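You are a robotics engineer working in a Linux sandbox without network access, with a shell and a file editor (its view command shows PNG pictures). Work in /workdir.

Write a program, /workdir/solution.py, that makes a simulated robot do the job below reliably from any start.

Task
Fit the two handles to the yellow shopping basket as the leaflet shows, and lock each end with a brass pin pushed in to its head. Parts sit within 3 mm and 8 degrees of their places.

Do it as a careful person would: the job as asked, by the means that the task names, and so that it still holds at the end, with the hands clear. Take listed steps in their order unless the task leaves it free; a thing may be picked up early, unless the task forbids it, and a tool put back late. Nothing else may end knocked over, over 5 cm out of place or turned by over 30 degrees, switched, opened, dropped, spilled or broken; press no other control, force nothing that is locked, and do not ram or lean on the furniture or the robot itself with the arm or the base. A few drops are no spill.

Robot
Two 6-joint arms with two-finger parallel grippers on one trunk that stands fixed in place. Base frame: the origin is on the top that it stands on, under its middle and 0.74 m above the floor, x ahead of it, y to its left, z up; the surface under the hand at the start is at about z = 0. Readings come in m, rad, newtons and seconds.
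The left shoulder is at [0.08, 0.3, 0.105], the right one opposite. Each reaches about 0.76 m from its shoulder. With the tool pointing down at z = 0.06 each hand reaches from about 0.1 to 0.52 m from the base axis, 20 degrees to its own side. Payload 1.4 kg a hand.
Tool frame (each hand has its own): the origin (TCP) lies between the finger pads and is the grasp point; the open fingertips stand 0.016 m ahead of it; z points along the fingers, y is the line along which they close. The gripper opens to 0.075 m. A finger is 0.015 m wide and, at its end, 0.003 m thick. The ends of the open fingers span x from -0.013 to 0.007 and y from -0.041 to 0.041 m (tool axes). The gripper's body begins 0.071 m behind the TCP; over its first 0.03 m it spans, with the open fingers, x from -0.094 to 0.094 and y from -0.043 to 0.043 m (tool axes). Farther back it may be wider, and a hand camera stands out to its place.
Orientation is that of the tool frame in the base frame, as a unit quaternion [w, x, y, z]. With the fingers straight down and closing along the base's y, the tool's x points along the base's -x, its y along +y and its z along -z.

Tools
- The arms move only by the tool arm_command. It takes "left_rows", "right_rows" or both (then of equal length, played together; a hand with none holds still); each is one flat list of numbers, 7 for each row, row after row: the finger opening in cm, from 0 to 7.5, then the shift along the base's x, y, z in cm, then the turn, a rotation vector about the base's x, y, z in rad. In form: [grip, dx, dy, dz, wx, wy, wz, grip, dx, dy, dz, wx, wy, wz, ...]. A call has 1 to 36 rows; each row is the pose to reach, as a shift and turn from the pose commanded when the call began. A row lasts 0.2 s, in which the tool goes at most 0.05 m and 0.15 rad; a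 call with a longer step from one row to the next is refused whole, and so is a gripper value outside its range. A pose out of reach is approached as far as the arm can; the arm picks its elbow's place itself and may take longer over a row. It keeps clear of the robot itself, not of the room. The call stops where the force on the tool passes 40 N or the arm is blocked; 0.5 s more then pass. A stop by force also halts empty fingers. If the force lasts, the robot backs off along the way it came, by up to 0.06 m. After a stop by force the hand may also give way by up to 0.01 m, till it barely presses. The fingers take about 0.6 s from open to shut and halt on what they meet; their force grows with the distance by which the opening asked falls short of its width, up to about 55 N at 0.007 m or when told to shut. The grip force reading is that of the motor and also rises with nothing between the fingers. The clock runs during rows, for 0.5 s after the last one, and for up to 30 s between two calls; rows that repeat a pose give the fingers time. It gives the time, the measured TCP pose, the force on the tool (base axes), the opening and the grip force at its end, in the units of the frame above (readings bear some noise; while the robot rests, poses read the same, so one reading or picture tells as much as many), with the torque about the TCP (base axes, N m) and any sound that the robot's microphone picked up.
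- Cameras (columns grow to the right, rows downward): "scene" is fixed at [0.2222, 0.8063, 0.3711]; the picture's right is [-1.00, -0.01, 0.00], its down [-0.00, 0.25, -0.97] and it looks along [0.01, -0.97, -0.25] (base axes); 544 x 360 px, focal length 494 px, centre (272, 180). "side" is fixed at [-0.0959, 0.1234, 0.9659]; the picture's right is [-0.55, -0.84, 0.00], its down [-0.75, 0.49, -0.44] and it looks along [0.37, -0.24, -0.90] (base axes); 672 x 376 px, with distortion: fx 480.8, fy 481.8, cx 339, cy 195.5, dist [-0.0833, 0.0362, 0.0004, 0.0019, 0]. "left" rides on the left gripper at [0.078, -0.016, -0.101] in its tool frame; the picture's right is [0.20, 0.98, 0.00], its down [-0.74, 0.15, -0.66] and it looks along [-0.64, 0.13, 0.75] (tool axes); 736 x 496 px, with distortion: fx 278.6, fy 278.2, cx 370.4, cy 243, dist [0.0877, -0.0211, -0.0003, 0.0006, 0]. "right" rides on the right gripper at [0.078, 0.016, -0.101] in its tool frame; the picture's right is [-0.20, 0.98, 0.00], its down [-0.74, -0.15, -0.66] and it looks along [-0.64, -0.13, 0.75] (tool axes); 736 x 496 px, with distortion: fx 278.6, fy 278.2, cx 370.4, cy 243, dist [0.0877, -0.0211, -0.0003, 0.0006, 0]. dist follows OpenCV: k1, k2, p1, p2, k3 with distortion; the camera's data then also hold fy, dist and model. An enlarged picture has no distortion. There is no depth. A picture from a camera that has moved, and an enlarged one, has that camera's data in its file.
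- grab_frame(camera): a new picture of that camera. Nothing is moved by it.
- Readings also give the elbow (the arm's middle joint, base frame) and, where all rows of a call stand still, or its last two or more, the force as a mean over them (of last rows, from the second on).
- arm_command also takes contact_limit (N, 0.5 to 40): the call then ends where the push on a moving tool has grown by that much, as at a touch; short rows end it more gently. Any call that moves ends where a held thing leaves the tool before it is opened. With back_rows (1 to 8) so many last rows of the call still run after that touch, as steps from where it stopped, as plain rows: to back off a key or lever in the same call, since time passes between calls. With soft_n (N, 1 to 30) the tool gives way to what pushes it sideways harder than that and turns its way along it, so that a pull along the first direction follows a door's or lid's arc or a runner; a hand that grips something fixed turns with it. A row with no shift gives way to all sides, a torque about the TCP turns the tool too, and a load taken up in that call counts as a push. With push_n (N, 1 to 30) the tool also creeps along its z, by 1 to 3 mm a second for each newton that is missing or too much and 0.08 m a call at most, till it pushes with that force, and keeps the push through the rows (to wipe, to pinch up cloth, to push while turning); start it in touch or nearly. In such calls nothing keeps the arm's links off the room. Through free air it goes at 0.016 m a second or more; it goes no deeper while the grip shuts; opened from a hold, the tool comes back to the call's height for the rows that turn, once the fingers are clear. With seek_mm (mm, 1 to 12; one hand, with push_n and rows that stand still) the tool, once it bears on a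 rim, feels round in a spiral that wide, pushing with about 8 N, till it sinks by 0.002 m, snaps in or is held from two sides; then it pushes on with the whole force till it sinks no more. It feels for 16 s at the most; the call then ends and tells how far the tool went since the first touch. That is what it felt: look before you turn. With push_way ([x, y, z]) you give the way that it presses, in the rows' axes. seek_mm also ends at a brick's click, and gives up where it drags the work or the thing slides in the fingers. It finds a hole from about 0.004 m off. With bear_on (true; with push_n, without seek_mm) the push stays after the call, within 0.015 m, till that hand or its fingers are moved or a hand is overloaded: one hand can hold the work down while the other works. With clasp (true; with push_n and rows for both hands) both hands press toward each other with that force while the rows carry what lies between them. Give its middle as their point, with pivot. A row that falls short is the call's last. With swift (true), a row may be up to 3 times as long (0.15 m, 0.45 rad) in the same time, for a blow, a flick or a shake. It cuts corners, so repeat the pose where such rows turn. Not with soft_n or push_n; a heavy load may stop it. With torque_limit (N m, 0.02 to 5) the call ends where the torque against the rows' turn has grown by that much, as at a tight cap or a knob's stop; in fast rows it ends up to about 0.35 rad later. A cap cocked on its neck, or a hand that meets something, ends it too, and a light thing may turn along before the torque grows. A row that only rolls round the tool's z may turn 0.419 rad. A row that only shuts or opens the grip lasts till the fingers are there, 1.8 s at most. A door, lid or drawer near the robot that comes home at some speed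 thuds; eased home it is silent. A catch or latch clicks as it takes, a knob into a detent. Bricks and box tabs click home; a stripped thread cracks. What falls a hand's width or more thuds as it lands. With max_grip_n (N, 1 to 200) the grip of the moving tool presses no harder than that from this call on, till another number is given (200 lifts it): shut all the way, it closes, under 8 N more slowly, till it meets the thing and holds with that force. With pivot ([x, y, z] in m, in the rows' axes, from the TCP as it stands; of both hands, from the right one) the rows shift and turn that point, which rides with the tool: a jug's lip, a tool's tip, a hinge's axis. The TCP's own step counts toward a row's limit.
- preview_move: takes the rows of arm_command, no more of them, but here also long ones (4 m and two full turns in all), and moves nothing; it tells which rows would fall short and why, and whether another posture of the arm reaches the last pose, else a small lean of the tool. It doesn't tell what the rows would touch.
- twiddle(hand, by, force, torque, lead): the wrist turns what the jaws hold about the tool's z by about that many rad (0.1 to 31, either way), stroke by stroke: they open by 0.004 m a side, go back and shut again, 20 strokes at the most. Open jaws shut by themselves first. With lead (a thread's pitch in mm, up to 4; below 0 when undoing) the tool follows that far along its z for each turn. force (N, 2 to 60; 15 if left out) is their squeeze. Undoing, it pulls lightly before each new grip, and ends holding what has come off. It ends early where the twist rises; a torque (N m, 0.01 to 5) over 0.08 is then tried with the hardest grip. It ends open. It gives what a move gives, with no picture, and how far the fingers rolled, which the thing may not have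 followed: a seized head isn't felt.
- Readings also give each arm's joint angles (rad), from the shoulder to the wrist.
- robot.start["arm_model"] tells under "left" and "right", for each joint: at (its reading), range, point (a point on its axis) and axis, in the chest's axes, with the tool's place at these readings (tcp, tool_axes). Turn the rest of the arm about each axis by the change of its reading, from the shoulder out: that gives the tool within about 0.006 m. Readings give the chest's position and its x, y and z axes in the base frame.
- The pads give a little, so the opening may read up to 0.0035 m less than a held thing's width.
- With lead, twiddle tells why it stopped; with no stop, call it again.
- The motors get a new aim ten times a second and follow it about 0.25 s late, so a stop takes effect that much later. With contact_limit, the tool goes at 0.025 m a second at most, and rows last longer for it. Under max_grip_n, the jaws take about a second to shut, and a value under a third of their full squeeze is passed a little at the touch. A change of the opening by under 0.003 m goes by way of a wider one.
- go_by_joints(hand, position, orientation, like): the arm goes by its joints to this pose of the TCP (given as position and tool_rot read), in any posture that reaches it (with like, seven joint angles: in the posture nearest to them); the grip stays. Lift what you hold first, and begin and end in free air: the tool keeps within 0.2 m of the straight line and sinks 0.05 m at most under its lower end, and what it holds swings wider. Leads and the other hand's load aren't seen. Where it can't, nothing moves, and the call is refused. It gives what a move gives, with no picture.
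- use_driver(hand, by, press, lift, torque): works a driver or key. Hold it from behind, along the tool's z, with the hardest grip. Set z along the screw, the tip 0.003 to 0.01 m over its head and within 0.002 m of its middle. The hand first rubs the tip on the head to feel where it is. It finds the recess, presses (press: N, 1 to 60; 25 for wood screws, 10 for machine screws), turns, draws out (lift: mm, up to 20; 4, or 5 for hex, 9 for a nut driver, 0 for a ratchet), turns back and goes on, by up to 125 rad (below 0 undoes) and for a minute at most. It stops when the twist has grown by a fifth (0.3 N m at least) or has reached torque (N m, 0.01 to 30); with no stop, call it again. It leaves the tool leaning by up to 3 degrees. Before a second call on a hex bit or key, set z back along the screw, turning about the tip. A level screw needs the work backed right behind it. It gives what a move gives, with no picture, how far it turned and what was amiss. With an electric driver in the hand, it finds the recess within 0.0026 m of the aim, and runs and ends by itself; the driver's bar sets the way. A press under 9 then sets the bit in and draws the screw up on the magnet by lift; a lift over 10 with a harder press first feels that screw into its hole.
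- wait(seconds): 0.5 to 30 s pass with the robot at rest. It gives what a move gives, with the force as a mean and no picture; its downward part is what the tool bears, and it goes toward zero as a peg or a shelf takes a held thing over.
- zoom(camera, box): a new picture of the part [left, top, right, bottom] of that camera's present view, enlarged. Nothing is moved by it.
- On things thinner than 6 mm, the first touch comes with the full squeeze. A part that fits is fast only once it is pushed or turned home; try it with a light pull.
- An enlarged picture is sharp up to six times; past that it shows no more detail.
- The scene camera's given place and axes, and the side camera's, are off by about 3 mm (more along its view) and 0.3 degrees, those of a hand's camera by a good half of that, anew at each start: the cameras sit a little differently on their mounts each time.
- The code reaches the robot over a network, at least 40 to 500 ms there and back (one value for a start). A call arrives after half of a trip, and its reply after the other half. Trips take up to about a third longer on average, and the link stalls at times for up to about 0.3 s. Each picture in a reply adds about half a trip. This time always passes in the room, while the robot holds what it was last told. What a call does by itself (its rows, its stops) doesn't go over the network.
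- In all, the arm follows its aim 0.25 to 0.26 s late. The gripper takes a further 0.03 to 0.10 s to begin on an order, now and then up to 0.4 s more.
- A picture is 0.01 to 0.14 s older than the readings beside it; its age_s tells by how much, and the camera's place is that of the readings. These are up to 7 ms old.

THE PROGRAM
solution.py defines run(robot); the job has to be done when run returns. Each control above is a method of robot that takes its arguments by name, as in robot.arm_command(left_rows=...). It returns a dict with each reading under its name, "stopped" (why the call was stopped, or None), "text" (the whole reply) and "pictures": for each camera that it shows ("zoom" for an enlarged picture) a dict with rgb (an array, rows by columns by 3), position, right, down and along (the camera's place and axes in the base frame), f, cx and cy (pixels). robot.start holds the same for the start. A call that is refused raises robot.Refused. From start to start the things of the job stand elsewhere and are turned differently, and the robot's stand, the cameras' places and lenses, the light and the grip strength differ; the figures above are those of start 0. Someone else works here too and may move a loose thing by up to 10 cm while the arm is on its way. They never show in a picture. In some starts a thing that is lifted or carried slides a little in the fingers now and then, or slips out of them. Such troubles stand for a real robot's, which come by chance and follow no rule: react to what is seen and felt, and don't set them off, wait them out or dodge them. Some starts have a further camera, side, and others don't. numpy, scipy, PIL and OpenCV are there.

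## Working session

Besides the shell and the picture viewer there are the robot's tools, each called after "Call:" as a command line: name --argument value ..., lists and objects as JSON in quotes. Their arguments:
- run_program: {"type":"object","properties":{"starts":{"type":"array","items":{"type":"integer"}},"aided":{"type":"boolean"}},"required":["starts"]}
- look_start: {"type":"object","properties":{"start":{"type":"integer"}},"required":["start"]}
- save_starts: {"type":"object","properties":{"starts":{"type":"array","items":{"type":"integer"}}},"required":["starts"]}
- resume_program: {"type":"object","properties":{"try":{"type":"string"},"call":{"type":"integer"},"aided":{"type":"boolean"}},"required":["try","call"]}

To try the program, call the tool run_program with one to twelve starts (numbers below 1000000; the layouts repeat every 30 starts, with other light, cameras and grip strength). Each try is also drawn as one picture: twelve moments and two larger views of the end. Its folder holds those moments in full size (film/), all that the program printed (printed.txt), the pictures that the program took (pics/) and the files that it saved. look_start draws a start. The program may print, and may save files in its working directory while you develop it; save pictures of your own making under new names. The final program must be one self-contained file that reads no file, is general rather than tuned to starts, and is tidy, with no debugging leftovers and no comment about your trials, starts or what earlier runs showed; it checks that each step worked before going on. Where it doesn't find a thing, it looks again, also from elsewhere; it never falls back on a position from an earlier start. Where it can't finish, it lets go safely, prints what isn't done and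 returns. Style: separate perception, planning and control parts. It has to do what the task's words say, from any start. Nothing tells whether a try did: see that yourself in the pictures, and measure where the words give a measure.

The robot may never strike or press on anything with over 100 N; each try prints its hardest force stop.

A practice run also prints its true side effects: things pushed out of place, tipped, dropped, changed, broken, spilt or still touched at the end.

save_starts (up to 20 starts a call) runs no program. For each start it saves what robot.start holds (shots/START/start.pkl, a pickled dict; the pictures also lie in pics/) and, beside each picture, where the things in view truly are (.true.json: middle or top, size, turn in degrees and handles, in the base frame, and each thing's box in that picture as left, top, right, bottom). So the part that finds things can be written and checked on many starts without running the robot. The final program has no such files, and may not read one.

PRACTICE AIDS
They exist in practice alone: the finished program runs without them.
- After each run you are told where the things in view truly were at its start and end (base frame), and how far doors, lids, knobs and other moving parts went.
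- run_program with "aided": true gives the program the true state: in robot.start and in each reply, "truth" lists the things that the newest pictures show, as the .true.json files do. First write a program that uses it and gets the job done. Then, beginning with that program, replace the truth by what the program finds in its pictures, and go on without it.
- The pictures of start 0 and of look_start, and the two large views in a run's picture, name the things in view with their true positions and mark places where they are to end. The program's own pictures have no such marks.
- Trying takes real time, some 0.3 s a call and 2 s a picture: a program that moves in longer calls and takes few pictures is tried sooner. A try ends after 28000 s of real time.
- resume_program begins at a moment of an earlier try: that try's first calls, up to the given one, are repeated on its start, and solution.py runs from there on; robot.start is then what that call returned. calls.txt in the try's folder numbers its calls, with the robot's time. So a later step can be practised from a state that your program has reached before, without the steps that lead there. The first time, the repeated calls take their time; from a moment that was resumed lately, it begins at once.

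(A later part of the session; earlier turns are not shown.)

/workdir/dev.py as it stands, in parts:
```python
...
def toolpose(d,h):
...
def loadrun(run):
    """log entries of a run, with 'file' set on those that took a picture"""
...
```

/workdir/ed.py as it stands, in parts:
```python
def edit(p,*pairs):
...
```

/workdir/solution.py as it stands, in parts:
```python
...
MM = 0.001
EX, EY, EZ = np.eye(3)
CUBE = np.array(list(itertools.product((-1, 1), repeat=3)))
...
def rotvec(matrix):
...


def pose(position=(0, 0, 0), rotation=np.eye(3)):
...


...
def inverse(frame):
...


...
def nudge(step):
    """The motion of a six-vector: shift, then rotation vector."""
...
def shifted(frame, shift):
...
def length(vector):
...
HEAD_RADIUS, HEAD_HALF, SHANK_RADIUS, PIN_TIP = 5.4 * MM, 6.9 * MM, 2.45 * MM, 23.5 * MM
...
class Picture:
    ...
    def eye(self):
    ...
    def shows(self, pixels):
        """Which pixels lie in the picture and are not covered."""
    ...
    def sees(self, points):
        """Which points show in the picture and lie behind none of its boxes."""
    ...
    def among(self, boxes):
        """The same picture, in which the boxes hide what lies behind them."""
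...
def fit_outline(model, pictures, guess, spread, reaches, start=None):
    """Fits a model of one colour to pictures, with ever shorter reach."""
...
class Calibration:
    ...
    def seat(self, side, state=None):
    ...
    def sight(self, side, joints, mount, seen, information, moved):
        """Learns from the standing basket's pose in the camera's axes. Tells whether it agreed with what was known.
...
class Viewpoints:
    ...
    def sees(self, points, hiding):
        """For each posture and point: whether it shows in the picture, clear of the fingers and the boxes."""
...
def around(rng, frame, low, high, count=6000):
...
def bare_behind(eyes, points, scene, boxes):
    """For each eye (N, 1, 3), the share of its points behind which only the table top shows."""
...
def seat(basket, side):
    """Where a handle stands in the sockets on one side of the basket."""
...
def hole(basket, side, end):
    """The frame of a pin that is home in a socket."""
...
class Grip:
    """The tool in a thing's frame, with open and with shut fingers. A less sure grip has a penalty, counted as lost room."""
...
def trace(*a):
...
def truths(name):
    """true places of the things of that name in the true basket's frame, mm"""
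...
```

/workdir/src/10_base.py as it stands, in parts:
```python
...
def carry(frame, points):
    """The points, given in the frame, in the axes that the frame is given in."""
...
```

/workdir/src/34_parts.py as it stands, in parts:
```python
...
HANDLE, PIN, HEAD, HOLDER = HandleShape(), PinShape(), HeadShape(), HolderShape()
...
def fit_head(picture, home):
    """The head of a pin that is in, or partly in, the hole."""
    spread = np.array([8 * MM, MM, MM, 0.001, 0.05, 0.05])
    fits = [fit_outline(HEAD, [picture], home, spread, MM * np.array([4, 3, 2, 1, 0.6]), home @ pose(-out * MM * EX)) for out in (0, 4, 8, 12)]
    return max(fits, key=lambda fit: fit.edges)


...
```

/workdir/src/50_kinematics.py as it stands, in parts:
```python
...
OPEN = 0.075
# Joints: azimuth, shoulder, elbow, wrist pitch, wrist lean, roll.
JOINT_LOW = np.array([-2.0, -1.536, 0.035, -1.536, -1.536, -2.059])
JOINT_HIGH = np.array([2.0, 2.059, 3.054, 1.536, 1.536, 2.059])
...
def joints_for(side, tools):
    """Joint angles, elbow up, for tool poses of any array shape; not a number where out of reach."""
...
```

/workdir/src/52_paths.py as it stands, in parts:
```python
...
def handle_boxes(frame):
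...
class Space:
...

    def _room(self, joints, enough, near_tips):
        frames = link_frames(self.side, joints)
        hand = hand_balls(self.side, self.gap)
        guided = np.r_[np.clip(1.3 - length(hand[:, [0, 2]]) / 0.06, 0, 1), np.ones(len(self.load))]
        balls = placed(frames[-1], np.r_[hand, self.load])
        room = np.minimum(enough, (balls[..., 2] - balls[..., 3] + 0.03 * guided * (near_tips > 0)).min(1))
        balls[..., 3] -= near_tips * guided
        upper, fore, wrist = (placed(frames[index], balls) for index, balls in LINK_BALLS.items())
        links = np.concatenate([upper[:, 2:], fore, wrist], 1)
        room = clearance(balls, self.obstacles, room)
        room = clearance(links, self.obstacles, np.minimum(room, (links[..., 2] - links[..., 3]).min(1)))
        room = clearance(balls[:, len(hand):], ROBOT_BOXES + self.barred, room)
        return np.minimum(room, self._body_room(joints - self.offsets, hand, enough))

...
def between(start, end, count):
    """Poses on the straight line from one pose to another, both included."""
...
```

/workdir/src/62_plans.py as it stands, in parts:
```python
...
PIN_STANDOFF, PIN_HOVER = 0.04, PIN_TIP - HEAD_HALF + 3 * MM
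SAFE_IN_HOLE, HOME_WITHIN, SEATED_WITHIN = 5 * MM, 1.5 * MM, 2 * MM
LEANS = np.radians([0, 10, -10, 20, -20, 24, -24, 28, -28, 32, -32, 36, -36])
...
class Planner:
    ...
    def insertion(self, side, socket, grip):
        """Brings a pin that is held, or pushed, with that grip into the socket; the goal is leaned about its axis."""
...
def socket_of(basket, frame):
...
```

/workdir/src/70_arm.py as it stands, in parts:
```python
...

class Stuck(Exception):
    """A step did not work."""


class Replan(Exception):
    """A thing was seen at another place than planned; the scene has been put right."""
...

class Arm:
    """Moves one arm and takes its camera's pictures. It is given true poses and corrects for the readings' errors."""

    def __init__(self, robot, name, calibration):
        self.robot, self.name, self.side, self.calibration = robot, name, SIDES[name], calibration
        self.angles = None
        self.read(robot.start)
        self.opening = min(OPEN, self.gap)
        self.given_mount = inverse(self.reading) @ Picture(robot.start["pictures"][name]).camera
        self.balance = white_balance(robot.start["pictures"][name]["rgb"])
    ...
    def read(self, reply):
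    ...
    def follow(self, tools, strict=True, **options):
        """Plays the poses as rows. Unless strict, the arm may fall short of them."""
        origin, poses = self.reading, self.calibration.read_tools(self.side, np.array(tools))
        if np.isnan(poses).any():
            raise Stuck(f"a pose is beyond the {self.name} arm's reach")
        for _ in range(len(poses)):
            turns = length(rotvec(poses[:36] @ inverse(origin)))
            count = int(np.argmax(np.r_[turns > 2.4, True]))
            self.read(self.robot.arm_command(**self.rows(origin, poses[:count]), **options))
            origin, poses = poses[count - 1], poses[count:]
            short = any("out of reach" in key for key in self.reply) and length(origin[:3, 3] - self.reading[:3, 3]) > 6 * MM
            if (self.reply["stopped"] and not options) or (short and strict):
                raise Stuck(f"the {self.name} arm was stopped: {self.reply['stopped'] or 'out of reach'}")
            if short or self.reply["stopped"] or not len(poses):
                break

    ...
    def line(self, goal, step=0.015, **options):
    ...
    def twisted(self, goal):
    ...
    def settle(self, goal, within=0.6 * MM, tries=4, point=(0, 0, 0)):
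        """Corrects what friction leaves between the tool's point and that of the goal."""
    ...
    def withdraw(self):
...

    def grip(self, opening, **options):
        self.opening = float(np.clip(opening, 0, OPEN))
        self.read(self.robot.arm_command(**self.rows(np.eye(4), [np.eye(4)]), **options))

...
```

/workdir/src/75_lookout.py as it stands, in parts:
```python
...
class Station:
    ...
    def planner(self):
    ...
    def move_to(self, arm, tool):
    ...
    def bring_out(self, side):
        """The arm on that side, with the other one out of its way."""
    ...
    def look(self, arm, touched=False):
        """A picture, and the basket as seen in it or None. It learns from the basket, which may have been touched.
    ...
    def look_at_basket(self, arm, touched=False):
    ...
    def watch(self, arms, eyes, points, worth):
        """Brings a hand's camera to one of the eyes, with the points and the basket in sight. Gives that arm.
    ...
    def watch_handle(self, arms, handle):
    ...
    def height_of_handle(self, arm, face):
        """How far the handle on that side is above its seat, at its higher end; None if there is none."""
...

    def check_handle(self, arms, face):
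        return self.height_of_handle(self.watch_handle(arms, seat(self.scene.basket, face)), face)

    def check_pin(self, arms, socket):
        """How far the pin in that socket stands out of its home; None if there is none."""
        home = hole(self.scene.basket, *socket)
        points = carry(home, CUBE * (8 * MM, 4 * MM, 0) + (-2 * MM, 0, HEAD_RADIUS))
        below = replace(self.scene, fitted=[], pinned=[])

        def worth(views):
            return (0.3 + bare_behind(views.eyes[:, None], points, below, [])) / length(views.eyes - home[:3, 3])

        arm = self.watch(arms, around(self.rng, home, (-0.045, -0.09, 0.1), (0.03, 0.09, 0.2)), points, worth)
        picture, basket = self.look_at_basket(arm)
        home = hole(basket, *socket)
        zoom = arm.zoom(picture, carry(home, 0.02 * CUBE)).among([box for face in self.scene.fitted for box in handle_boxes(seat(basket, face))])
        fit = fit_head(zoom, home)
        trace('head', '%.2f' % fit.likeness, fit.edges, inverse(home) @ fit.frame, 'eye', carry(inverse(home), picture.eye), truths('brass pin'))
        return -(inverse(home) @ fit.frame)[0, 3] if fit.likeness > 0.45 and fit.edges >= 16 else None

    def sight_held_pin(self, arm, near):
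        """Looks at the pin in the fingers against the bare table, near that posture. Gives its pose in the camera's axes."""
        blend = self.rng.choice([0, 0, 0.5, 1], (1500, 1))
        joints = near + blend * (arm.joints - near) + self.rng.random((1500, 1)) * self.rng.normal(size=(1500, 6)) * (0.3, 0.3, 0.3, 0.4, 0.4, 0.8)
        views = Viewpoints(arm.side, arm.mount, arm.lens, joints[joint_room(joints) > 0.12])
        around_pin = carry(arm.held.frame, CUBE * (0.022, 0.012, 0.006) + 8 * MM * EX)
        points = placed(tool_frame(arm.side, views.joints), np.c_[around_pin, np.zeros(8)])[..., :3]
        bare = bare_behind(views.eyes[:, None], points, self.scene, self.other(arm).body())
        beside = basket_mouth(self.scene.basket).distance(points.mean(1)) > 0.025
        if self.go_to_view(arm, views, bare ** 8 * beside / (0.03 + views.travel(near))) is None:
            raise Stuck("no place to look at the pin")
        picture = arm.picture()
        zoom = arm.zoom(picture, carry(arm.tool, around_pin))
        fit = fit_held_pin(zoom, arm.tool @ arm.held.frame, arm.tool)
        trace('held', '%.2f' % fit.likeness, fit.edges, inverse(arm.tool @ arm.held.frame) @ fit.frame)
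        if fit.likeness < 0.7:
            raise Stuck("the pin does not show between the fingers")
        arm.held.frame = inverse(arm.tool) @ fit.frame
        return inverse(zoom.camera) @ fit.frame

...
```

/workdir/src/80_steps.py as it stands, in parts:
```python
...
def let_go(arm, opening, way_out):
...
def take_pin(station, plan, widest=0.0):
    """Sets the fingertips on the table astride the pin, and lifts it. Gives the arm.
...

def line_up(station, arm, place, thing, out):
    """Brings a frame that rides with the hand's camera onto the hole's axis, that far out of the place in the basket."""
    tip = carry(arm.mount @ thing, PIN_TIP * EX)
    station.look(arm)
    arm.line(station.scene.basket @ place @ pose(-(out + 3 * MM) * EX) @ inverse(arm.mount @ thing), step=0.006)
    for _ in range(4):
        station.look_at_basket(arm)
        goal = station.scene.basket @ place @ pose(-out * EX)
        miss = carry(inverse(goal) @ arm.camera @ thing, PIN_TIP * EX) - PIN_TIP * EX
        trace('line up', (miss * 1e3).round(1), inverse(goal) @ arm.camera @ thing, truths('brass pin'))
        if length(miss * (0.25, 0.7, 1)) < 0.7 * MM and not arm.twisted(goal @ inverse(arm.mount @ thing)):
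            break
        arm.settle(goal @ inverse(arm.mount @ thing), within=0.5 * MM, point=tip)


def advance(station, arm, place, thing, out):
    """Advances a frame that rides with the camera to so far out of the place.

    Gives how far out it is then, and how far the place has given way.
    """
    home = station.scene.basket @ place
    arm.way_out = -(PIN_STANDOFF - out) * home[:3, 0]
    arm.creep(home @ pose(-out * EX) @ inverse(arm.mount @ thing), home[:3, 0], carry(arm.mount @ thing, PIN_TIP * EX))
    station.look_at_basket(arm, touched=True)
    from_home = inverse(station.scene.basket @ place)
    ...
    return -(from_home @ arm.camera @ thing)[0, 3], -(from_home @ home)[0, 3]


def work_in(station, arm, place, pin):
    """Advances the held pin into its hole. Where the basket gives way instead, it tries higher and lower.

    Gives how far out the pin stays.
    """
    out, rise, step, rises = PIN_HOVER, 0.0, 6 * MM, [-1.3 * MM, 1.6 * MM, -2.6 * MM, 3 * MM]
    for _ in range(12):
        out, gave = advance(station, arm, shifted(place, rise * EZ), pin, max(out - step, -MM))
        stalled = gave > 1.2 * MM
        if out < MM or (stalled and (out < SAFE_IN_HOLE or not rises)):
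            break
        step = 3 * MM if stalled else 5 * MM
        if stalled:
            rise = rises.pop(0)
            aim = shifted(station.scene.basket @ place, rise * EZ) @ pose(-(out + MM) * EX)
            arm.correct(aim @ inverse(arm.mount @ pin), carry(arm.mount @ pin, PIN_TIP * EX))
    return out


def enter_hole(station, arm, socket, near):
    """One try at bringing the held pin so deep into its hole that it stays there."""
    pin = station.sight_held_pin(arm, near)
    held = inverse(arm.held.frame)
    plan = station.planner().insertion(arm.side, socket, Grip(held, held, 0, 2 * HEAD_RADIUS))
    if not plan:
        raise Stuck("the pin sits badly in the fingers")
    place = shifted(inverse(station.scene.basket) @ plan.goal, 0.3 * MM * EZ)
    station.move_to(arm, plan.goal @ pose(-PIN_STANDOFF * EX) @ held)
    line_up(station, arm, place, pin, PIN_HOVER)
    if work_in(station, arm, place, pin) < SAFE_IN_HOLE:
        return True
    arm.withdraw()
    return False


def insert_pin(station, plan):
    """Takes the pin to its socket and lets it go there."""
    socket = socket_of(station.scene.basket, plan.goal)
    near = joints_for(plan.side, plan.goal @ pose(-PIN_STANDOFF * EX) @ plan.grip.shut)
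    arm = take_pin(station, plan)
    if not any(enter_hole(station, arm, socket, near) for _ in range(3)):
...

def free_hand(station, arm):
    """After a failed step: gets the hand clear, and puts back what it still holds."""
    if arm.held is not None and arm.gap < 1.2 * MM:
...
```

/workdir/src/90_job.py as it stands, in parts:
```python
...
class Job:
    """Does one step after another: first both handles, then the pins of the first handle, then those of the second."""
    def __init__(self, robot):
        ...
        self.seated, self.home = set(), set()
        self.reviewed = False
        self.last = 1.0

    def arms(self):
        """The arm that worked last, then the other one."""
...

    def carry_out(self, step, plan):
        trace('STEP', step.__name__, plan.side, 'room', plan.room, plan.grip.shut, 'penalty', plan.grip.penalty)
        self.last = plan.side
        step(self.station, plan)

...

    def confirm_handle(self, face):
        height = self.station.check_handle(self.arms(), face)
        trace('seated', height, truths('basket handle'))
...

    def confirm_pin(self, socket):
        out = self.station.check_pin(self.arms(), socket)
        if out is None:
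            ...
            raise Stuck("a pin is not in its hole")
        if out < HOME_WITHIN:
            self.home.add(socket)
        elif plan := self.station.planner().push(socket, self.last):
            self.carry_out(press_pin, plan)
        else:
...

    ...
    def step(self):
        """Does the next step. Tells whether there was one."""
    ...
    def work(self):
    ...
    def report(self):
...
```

```bash
cd /workdir && cat > t.py <<'E'
from dev import *
for run,h,a,b in(('023_start0','right',189,214),('023_start7','left',290,314)):
  L=loadrun('runs/'+run); B=L[b]['extra']['basket']; p0=None
  for e in L[a-1:b]:
    T=toolpose(e['read'],h); p=carry(T,(0.02*(1 if 'start0' in run else -1),0,.012))@B[:3,:3]*1e3
    if p0 is None: p0=p
    r=e['kw'].get(h+'_rows'); 
    print(e['n'],e['name'][:4],(p-p0).round(1),'' if r is None else ((np.array(r[-6:-3])@B[:3,:3]*10).round(1),np.degrees(r[-3:]).round(1),len(r)//7), np.degrees(e['read'][h+'_joint angles']).round(2) if r else '')
E
python t.py
```

```text
189 arm_ [0. 0. 0.] (array([ 0.2, 22.5,  2.6]), array([ 1.2, -0.6,  0.6]), 4) [  2.98 -45.09   0.   137.4   71.68  87.61  77.29]
190 grab [0. 0. 0.]  
191 arm_ [-6.8  6.3 -0.6] (array([-6.7,  5.2, -0.2]), array([ 0.2,  1.2, -0.1]), 1) [  5.9  -45.78   0.   137.62  73.28  88.29  80.21]
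192 arm_ [-7.1  4.6 -0.8] (array([ 1.3, -1.3,  0.9]), array([-0.1,  0. , -0. ]), 1) [  4.98 -45.72   0.   137.51  73.28  88.18  79.18]
193 arm_ [-6.   5.5 -1. ] (array([2.1, 0.2, 1. ]), array([ 0., -0.,  0.]), 1) [  5.5  -45.32   0.   137.4   73.22  88.18  79.7 ]
194 arm_ [-3.7  4.8  1.2] (array([ 1.6, -0.7,  1.3]), array([-0.,  0., -0.]), 1) [  5.33 -44.69   0.   136.82  73.11  88.18  79.58]
195 grab [-3.7  4.8  1.2]  
196 arm_ [-4.7  4.9  2.1] (array([-3.2,  0.6, -1.1]), array([ 0., -0.,  0.]), 1) [  5.33 -45.21   0.   136.82  73.4   88.18  79.53]
197 arm_ [-7.4  4.5 -0.1] (array([-1.5,  0.3, -1.9]), array([ 0., -0.,  0.]), 1) [  4.98 -45.89   0.   137.4   73.51  88.18  79.13]
198 arm_ [-6.8  5.3 -0.7] (array([2. , 0.7, 0.5]), array([ 0., -0.,  0.]), 1) [  5.5  -45.61   0.   137.51  73.28  88.18  79.7 ]
199 arm_ [-5.2  5.  -1.1] (array([ 1.9, -0.2,  1.2]), array([-0.,  0., -0.]), 1) [  5.33 -44.98   0.   137.28  73.11  88.18  79.53]
200 grab [-5.2  5.  -1.1]  
201 arm_ [-5.3  5.7  0.2] (array([-1.9,  0.7,  0.9]), array([ 0., -0.,  0.]), 1) [  5.67 -45.09   0.   137.11  73.22  88.29  79.93]
202 arm_ [-6.5  5.1  1.3] (array([-1. , -0.2, -0. ]), array([-0.,  0., -0.]), 1) [  5.33 -45.38   0.   136.99  73.68  88.18  79.7 ]
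203 arm_ [-6.5  6.   1.6] (array([ 0.8,  0.3, -0.9]), array([ 0., -0.,  0.]), 1) [  5.79 -45.49   0.   136.99  73.68  88.29  80.1 ]
204 arm_ [-5.5  5.8  0.4] (array([ 1. , -0.7, -1.2]), array([-0.,  0., -0.]), 1) [  5.67 -45.49   0.   137.28  73.28  88.29  79.98]
205 grab [-5.5  5.8  0.4]  
206 arm_ [-5.9  5.8  0.3] (array([-1.8, -0.1, -0.2]), array([-0.,  0., -0.]), 1) [  5.67 -45.61   0.   137.28  73.28  88.29  79.98]
207 arm_ [-6.9  6.   0.1] (array([-1.1, -0.2, -0. ]), array([-0.,  0., -0.]), 1) [  5.79 -45.89   0.   137.4   73.4   88.29  79.98]
208 arm_ [-7.   5.1  0.1] (array([ 0.4, -0.4,  0.4]), array([-0.,  0., -0.]), 1) [  5.33 -45.89   0.   137.4   73.4   88.18  79.53]
209 arm_ [-6.8  5.1 -0.1] (array([0.5, 0.2, 0.2]), array([ 0., -0.,  0.]), 1) [  5.33 -45.78   0.   137.4   73.4   88.18  79.41]
210 arm_ [-6.3  8.  -0.3] (array([0.6, 2.6, 0.6]), array([ 0.1, -0. ,  0. ]), 1) [  6.88 -45.72   0.   137.4   73.28  88.52  81.07]
211 arm_ [-6.3  9.6  0.8] (array([0.4, 2.5, 1. ]), array([ 0.1, -0. ,  0. ]), 1) [  7.1  -45.78   0.   137.4   73.4   88.18  81.42]
212 arm_ [-6.6 12.3 -0. ] (array([0.5, 3.1, 0.1]), array([ 0.2, -0. ,  0. ]), 1) [  8.71 -45.49   0.   137.28  73.4   88.69  83.02]
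213 grab [-6.6 12.3 -0. ]  
214 arm_ [-6.8 11.9  0.4] (array([-0.8, -1.3, -1.1]), array([-0.1,  0. , -0. ]), 1) [  8.48 -45.78   0.   137.4   73.4   88.58  82.68]
290 grab [0. 0. 0.]  
291 arm_ [-1.7  5.3  3.3] (array([-1.3,  4.3,  2.4]), array([-0.,  0., -0.]), 1) [ 48.19 -24.12   0.   139.    18.11  84.8  -57.93]
292 arm_ [-2.1  4.3  2.9] (array([ 0.6, -1.2, -1.4]), array([ 0., -0.,  0.]), 1) [ 48.01 -24.18   0.   139.17  17.88  84.68 -57.93]
293 arm_ [-1.2  4.5  2. ] (array([ 1.3, -0.3, -1.3]), array([-0.,  0., -0.]), 1) [ 48.19 -24.29   0.   139.4   17.82  84.8  -57.81]
294 arm_ [-0.7  3.9  0.9] (array([ 0.4, -0.6, -0.6]), array([ 0., -0.,  0.]), 1) [ 48.19 -24.41   0.   139.69  17.59  84.8  -57.81]
295 grab [-0.7  3.9  0.9]  
296 arm_ [-0.7  3.9  0.9] (array([-0.5,  0.3,  1.5]), array([ 0., -0.,  0.]), 1) [ 48.19 -24.41   0.   139.57  17.7   84.8  -57.81]
297 arm_ [-0.7  3.8  1.2] (array([-0.5,  0.3,  1.5]), array([ 0., -0.,  0.]), 1) [ 48.19 -24.41   0.   139.57  17.82  84.8  -57.81]
298 arm_ [-1.4  4.6  4.2] (array([-0.4,  0.3,  1.2]), array([ 0., -0.,  0.]), 1) [ 48.19 -24.41   0.   139.11  17.99  84.8  -57.81]
299 arm_ [-1.6  4.6  4.2] (array([ 0.6, -0.7, -2.2]), array([ 0., -0.,  0.]), 1) [ 48.19 -24.41   0.   139.11  17.88  84.8  -57.81]
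300 grab [-1.6  4.6  4.2]  
301 arm_ [-0.5  3.5  1.2] (array([ 0.5, -0.6, -1.8]), array([ 0., -0.,  0.]), 1) [ 48.13 -24.52   0.   139.69  17.7   84.8  -57.81]
302 arm_ [-0.5  3.6  1.2] (array([-0.4,  0.4,  0.8]), array([ 0., -0.,  0.]), 1) [ 48.13 -24.52   0.   139.69  17.7   84.8  -57.81]
303 arm_ [-1.   3.1  1.3] (array([-0.4,  0.3,  0.8]), array([ 0., -0.,  0.]), 1) [ 48.01 -24.52   0.   139.57  17.82  84.68 -57.93]
304 arm_ [-0.4  4.   1.1] (array([0.1, 0.8, 0.6]), array([-0.,  0., -0.]), 1) [ 48.19 -24.41   0.   139.57  17.7   84.8  -57.81]
305 grab [-0.4  4.   1.1]  
306 arm_ [-1.8  4.2  3.1] (array([-0.6,  0.3,  1.2]), array([ 0., -0.,  0.]), 1) [ 48.13 -24.41   0.   139.29  17.82  84.8  -57.81]
307 arm_ [-1.4  4.3  3.1] (array([ 1. , -0. , -0.9]), array([-0.,  0., -0.]), 1) [ 48.19 -24.52   0.   139.29  17.82  84.8  -57.81]
308 arm_ [-1.2  4.6  3.1] (array([ 0.6, -0.1, -1. ]), array([-0.,  0., -0.]), 1) [ 48.19 -24.41   0.   139.29  17.82  84.91 -57.81]
309 arm_ [-0.6  3.8  3.1] (array([ 0.5, -0.5, -1.1]), array([ 0., -0.,  0.]), 1) [ 48.19 -24.69   0.   139.52  17.82  84.91 -57.7 ]
310 arm_ [-0.4  6.2  2.6] (array([ 0.1,  2.2, -1.3]), array([-0.,  0., -0.]), 1) [ 48.59 -24.41   0.   139.52  17.42  85.08 -57.52]
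311 arm_ [-0.2  8.5  0.8] (array([ 0.1,  1.9, -0.9]), array([-0.,  0., -0.]), 1) [ 49.1  -23.89   0.   139.57  16.79  85.43 -57.3 ]
312 arm_ [0.6 9.1 0.6] (array([0.2, 1.7, 0.6]), array([-0.,  0., -0.]), 1) [ 49.27 -23.78   0.   139.57  16.79  85.6  -57.12]
313 grab [0.6 9.1 0.6]  
314 arm_ [-0.4 11.   1.6] (array([-0.7,  2.6,  1.7]), array([-0.,  0., -0.]), 1) [ 49.68 -23.32   0.   139.11  16.79  86.   -56.89]
```

```bash
cd /workdir && python - <<'E'
from ed import edit
edit('50_kinematics.py',('np.array([-2.0, -1.536, 0.035,','np.array([-2.0, -1.536, 0.56,'))
edit('52_paths.py',
('''        balls[..., 3] -= near_tips * guided
''','''        room = np.minimum(room, np.sum((frames[4] - frames[0])[:, :3, 3] * frames[0][:, :3, 0], -1) - 0.02)
        balls[..., 3] -= near_tips * guided
'''),
('''    def _room(self, joints, enough, near_tips):
''','''    def _room(self, joints, enough, near_tips):
        """The wrist also keeps ahead of the arm's upright axis, past which the arm would swing round."""
'''))
edit('70_arm.py',
('''        for _ in range(len(poses)):
            turns''','''        poses = in_short_steps(origin, poses)
        for _ in range(len(poses)):
            turns'''),
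('''class Arm:
''','''def in_short_steps(origin, poses):
    """The poses, with more of them wherever a step is too long for one row."""
    parts = []
    for start, end in zip([origin, *poses], poses):
        rows = max(length(end[:3, 3] - start[:3, 3]) / 0.047, length(rotvec(end @ inverse(start))) / 0.143)
        parts.append(between(start, end, int(rows) + 1)[1:])
    return np.concatenate(parts)


class Arm:
'''),
('''    def grip(self, opening, **options):
        self.opening = float(np.clip(opening, 0, OPEN))
        self.read(self.robot.arm_command(**self.rows(np.eye(4), [np.eye(4)]), **options))''','''    def grip(self, opening, force=FIRM):
        self.opening = float(np.clip(opening, 0, OPEN))
        self.read(self.robot.arm_command(**self.rows(np.eye(4), [np.eye(4)]), max_grip_n=force))'''),
('''class Stuck(Exception):''','''FIRM, SOFT = 200, 1.5


class Stuck(Exception):'''))
edit('62_plans.py',
('SAFE_IN_HOLE, HOME_WITHIN, SEATED_WITHIN = 5 * MM, 1.5 * MM, 2 * MM','SAFE_IN_HOLE, HOME_WITHIN, SEATED_WITHIN = 10 * MM, 1.5 * MM, 2 * MM'))
edit('75_lookout.py',
(('    def check_pin(self, arms, socket):','    def sight_held_pin'),'''    def sight_head(self, arms, socket):
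        """How far the pin in that socket stands out of its home; None if none shows."""
        home = hole(self.scene.basket, *socket)
        points = carry(home, CUBE * (10 * MM, 5 * MM, 0) + (-4 * MM, 0, HEAD_RADIUS))
        below = replace(self.scene, fitted=[], pinned=[])

        def worth(views):
            clear = views.sees(points, [box for face in self.scene.fitted for box in handle_boxes(seat(self.scene.basket, face))]).all(1)
            return clear * (0.3 + bare_behind(views.eyes[:, None], points, below, [])) / length(views.eyes - home[:3, 3])

        arm = self.watch(arms, around(self.rng, home, (-0.045, -0.09, 0.1), (0.03, 0.09, 0.2)), points, worth)
        picture, basket = self.look_at_basket(arm)
        home = hole(basket, *socket)
        zoom = arm.zoom(picture, carry(home, 0.022 * CUBE - 4 * MM * EX))
        fit = fit_head(zoom.among([box for face in self.scene.fitted for box in handle_boxes(seat(basket, face))]), home)
        trace('head', '%.2f' % fit.likeness, fit.edges, inverse(home) @ fit.frame, 'eye', carry(inverse(home), picture.eye), truths('brass pin'))
        return -(inverse(home) @ fit.frame)[0, 3] if fit.likeness > 0.55 and fit.edges >= 16 else None

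'''),
(('    def check_handle(self, arms, face):','    def sight_head'),'''    def sight_seat(self, arms, face):
        return self.height_of_handle(self.watch_handle(arms, seat(self.scene.basket, face)), face)

'''))
edit('34_parts.py',
('''    spread = np.array([8 * MM, MM, MM, 0.001, 0.05, 0.05])
    fits = [fit_outline(HEAD, [picture], home, spread, MM * np.array([4, 3, 2, 1, 0.6]), home @ pose(-out * MM * EX)) for out in (0, 4, 8, 12)]
    return max(fits, key=lambda fit: fit.edges)''','''    spread = np.array([5 * MM, MM, 0.7 * MM, 0.001, 0.04, 0.05])
    mouth = pose(HEAD_HALF * EX)
    guesses = [home @ mouth @ nudge([0, 0, 0, 0, -sag, 0]) @ pose(-(HEAD_HALF + out * MM) * EX)
               for out, sag in ((0, 0.04), (4, 0.06), (8, 0.1), (12, 0.17))]
    fits = [fit_outline(HEAD, [picture], guess, spread, MM * np.array([4, 3, 2, 1, 0.6])) for guess in guesses]
    return max(fits, key=lambda fit: fit.edges * fit.likeness)'''))
edit('80_steps.py',
(('def line_up(station','def advance('),'''def line_up(station, arm, place, thing, out):
    """Brings a frame that rides with the hand's camera onto the hole's axis, that far out of the place in the basket."""
    tip = carry(arm.mount @ thing, PIN_TIP * EX)
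    planned = station.scene.basket @ place
    station.look(arm)
    if length((station.scene.basket @ place - planned)[:3, 3]) > 0.015:
        raise Replan("the basket stands elsewhere")
    arm.way_out = -(PIN_STANDOFF - out) * planned[:3, 0]
    arm.line(station.scene.basket @ place @ pose(-(out + 2 * MM) * EX) @ inverse(arm.mount @ thing), step=0.006)
    for _ in range(4):
        station.look_at_basket(arm)
        goal = station.scene.basket @ place @ pose(-out * EX)
        miss = carry(inverse(goal) @ arm.camera @ thing, PIN_TIP * EX) - PIN_TIP * EX
        trace('line up', (miss * 1e3).round(1), inverse(goal) @ arm.camera @ thing, truths('brass pin'))
        if length(miss * (0.2, 0.8, 1)) < 0.9 * MM and not arm.twisted(goal @ inverse(arm.mount @ thing)):
            break
        arm.settle(goal @ inverse(arm.mount @ thing), within=0.7 * MM, tries=3, point=tip)


'''),
(('def work_in(station','def free_hand'),'''def work_in(station, arm, place, pin):
    """Advances the held pin into its hole, and gives how far out it stays.

    In a soft grip a pin that comes too low tilts into the hole, while one that comes too high shoves the basket
    away; so the aim is lowered whenever the basket gives way.
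    """
    out, stalls = PIN_HOVER, 0
    for _ in range(12):
        before = out
        out, gave = advance(station, arm, shifted(place, -min(stalls, 3) * 0.5 * MM * EZ), pin, max(out - 4.5 * MM, -MM))
        stalls += gave > 1.5 * MM and before - out < 2 * MM
        if out < MM or stalls > 4 or (gave > 1.5 * MM and out < 5 * MM):
            break
    return out


def back_out(station, arm, place, pin, out):
    """Draws the held pin out of the hole's mouth. Tells whether it came free of the basket."""
    for _ in range(3):
        out = advance(station, arm, place, pin, out + 6 * MM)[0]
        if out > PIN_HOVER - 2 * MM:
            return True
    return False


def enter_hole(station, arm, socket):
    """One try at bringing the held pin so deep into its hole that it stays there."""
    def way_in():
        held = inverse(arm.held.frame)
        plan = station.planner().insertion(arm.side, socket, Grip(held, held, 0, 2 * HEAD_RADIUS))
        if not plan:
            raise Stuck("the pin cannot reach its hole as it is held")
        return inverse(station.scene.basket) @ plan.goal, plan.goal @ pose(-PIN_STANDOFF * EX) @ held

    pin = station.sight_held_pin(arm, joints_for(arm.side, way_in()[1]))
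    place, standoff = way_in()
    place = shifted(place, -0.2 * MM * EZ)
    station.move_to(arm, standoff)
    arm.grip(0, SOFT)
    try:
        line_up(station, arm, place, pin, PIN_HOVER)
    except Replan:
        arm.grip(0)
        return False
    out = work_in(station, arm, place, pin)
    if out < SAFE_IN_HOLE or not back_out(station, arm, place, pin, out):
        return True
    arm.withdraw()
    arm.grip(0)
    return False


def insert_pin(station, plan):
    """Takes the pin to its socket and lets it go there."""
    socket = socket_of(station.scene.basket, plan.goal)
    arm = take_pin(station, plan)
    if not any(enter_hole(station, arm, socket) for _ in range(4)):
        raise Stuck("a pin does not go into its hole")
    station.scene.pinned.append(socket)
    let_go(arm, 0.02, arm.way_out)


def press_pin(station, plan, out):
    """Presses a pin that stands so far out home with shut fingertips, until the basket gives way."""
    arm = station.bring_out(plan.side)
    place, head = inverse(station.scene.basket) @ plan.goal, inverse(plan.grip.shut @ arm.mount)
    arm.opening = 0.0
    station.move_to(arm, plan.goal @ pose(-PIN_STANDOFF * EX) @ plan.grip.shut)
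    line_up(station, arm, place, head, out + 7 * MM)
    given = 0.0
    for _ in range(8):
        out, gave = advance(station, arm, place, head, out - 2.5 * MM)
        given = max(0.0, given + gave)
        if given > (2 * MM if out < 2 * MM else 8 * MM):
            break
    arm.withdraw()


'''))
edit('90_job.py',
('''    def carry_out(self, step, plan):''','''    def carry_out(self, step, plan, *details):'''),
('''        step(self.station, plan)''','''        step(self.station, plan, *details)'''),
('''    def confirm_handle(self, face):
        height = self.station.check_handle(self.arms(), face)''','''    def measure(self, sight, place):
        """What the sight of that place gives; if nothing, it is tried from elsewhere."""
        values = (sight(self.arms(), place) for _ in range(3))
        return next((value for value in values if value is not None), None)

    def confirm_handle(self, face):
        height = self.measure(self.station.sight_seat, face)'''),
('self.station.check_pin(self.arms(), socket)','self.measure(self.station.sight_head, socket)'),
('if out < HOME_WITHIN:','if out < HOME_WITHIN + 0.4 * MM * min(self.pressed.count(socket), 3):'),
('''            self.carry_out(press_pin, plan)''','''            self.pressed.append(socket)
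            self.carry_out(press_pin, plan, out)'''),
('''        self.reviewed = False
''','''        self.pressed, self.reviewed = [], False
'''))
E
cat > exp.py <<'E'
LIMIT=3000
MOST_TROUBLES=3
def go(robot):
    J=Job(robot); watch(robot,J.station)
    J.work(); J.report()
E
./build.sh && grep -n "def watch" solution.py
```

```text
2130:    def watch(self, arms, eyes, points, worth):
2145:    def watch_handle(self, arms, handle):
2790:def watch(robot,S):
```

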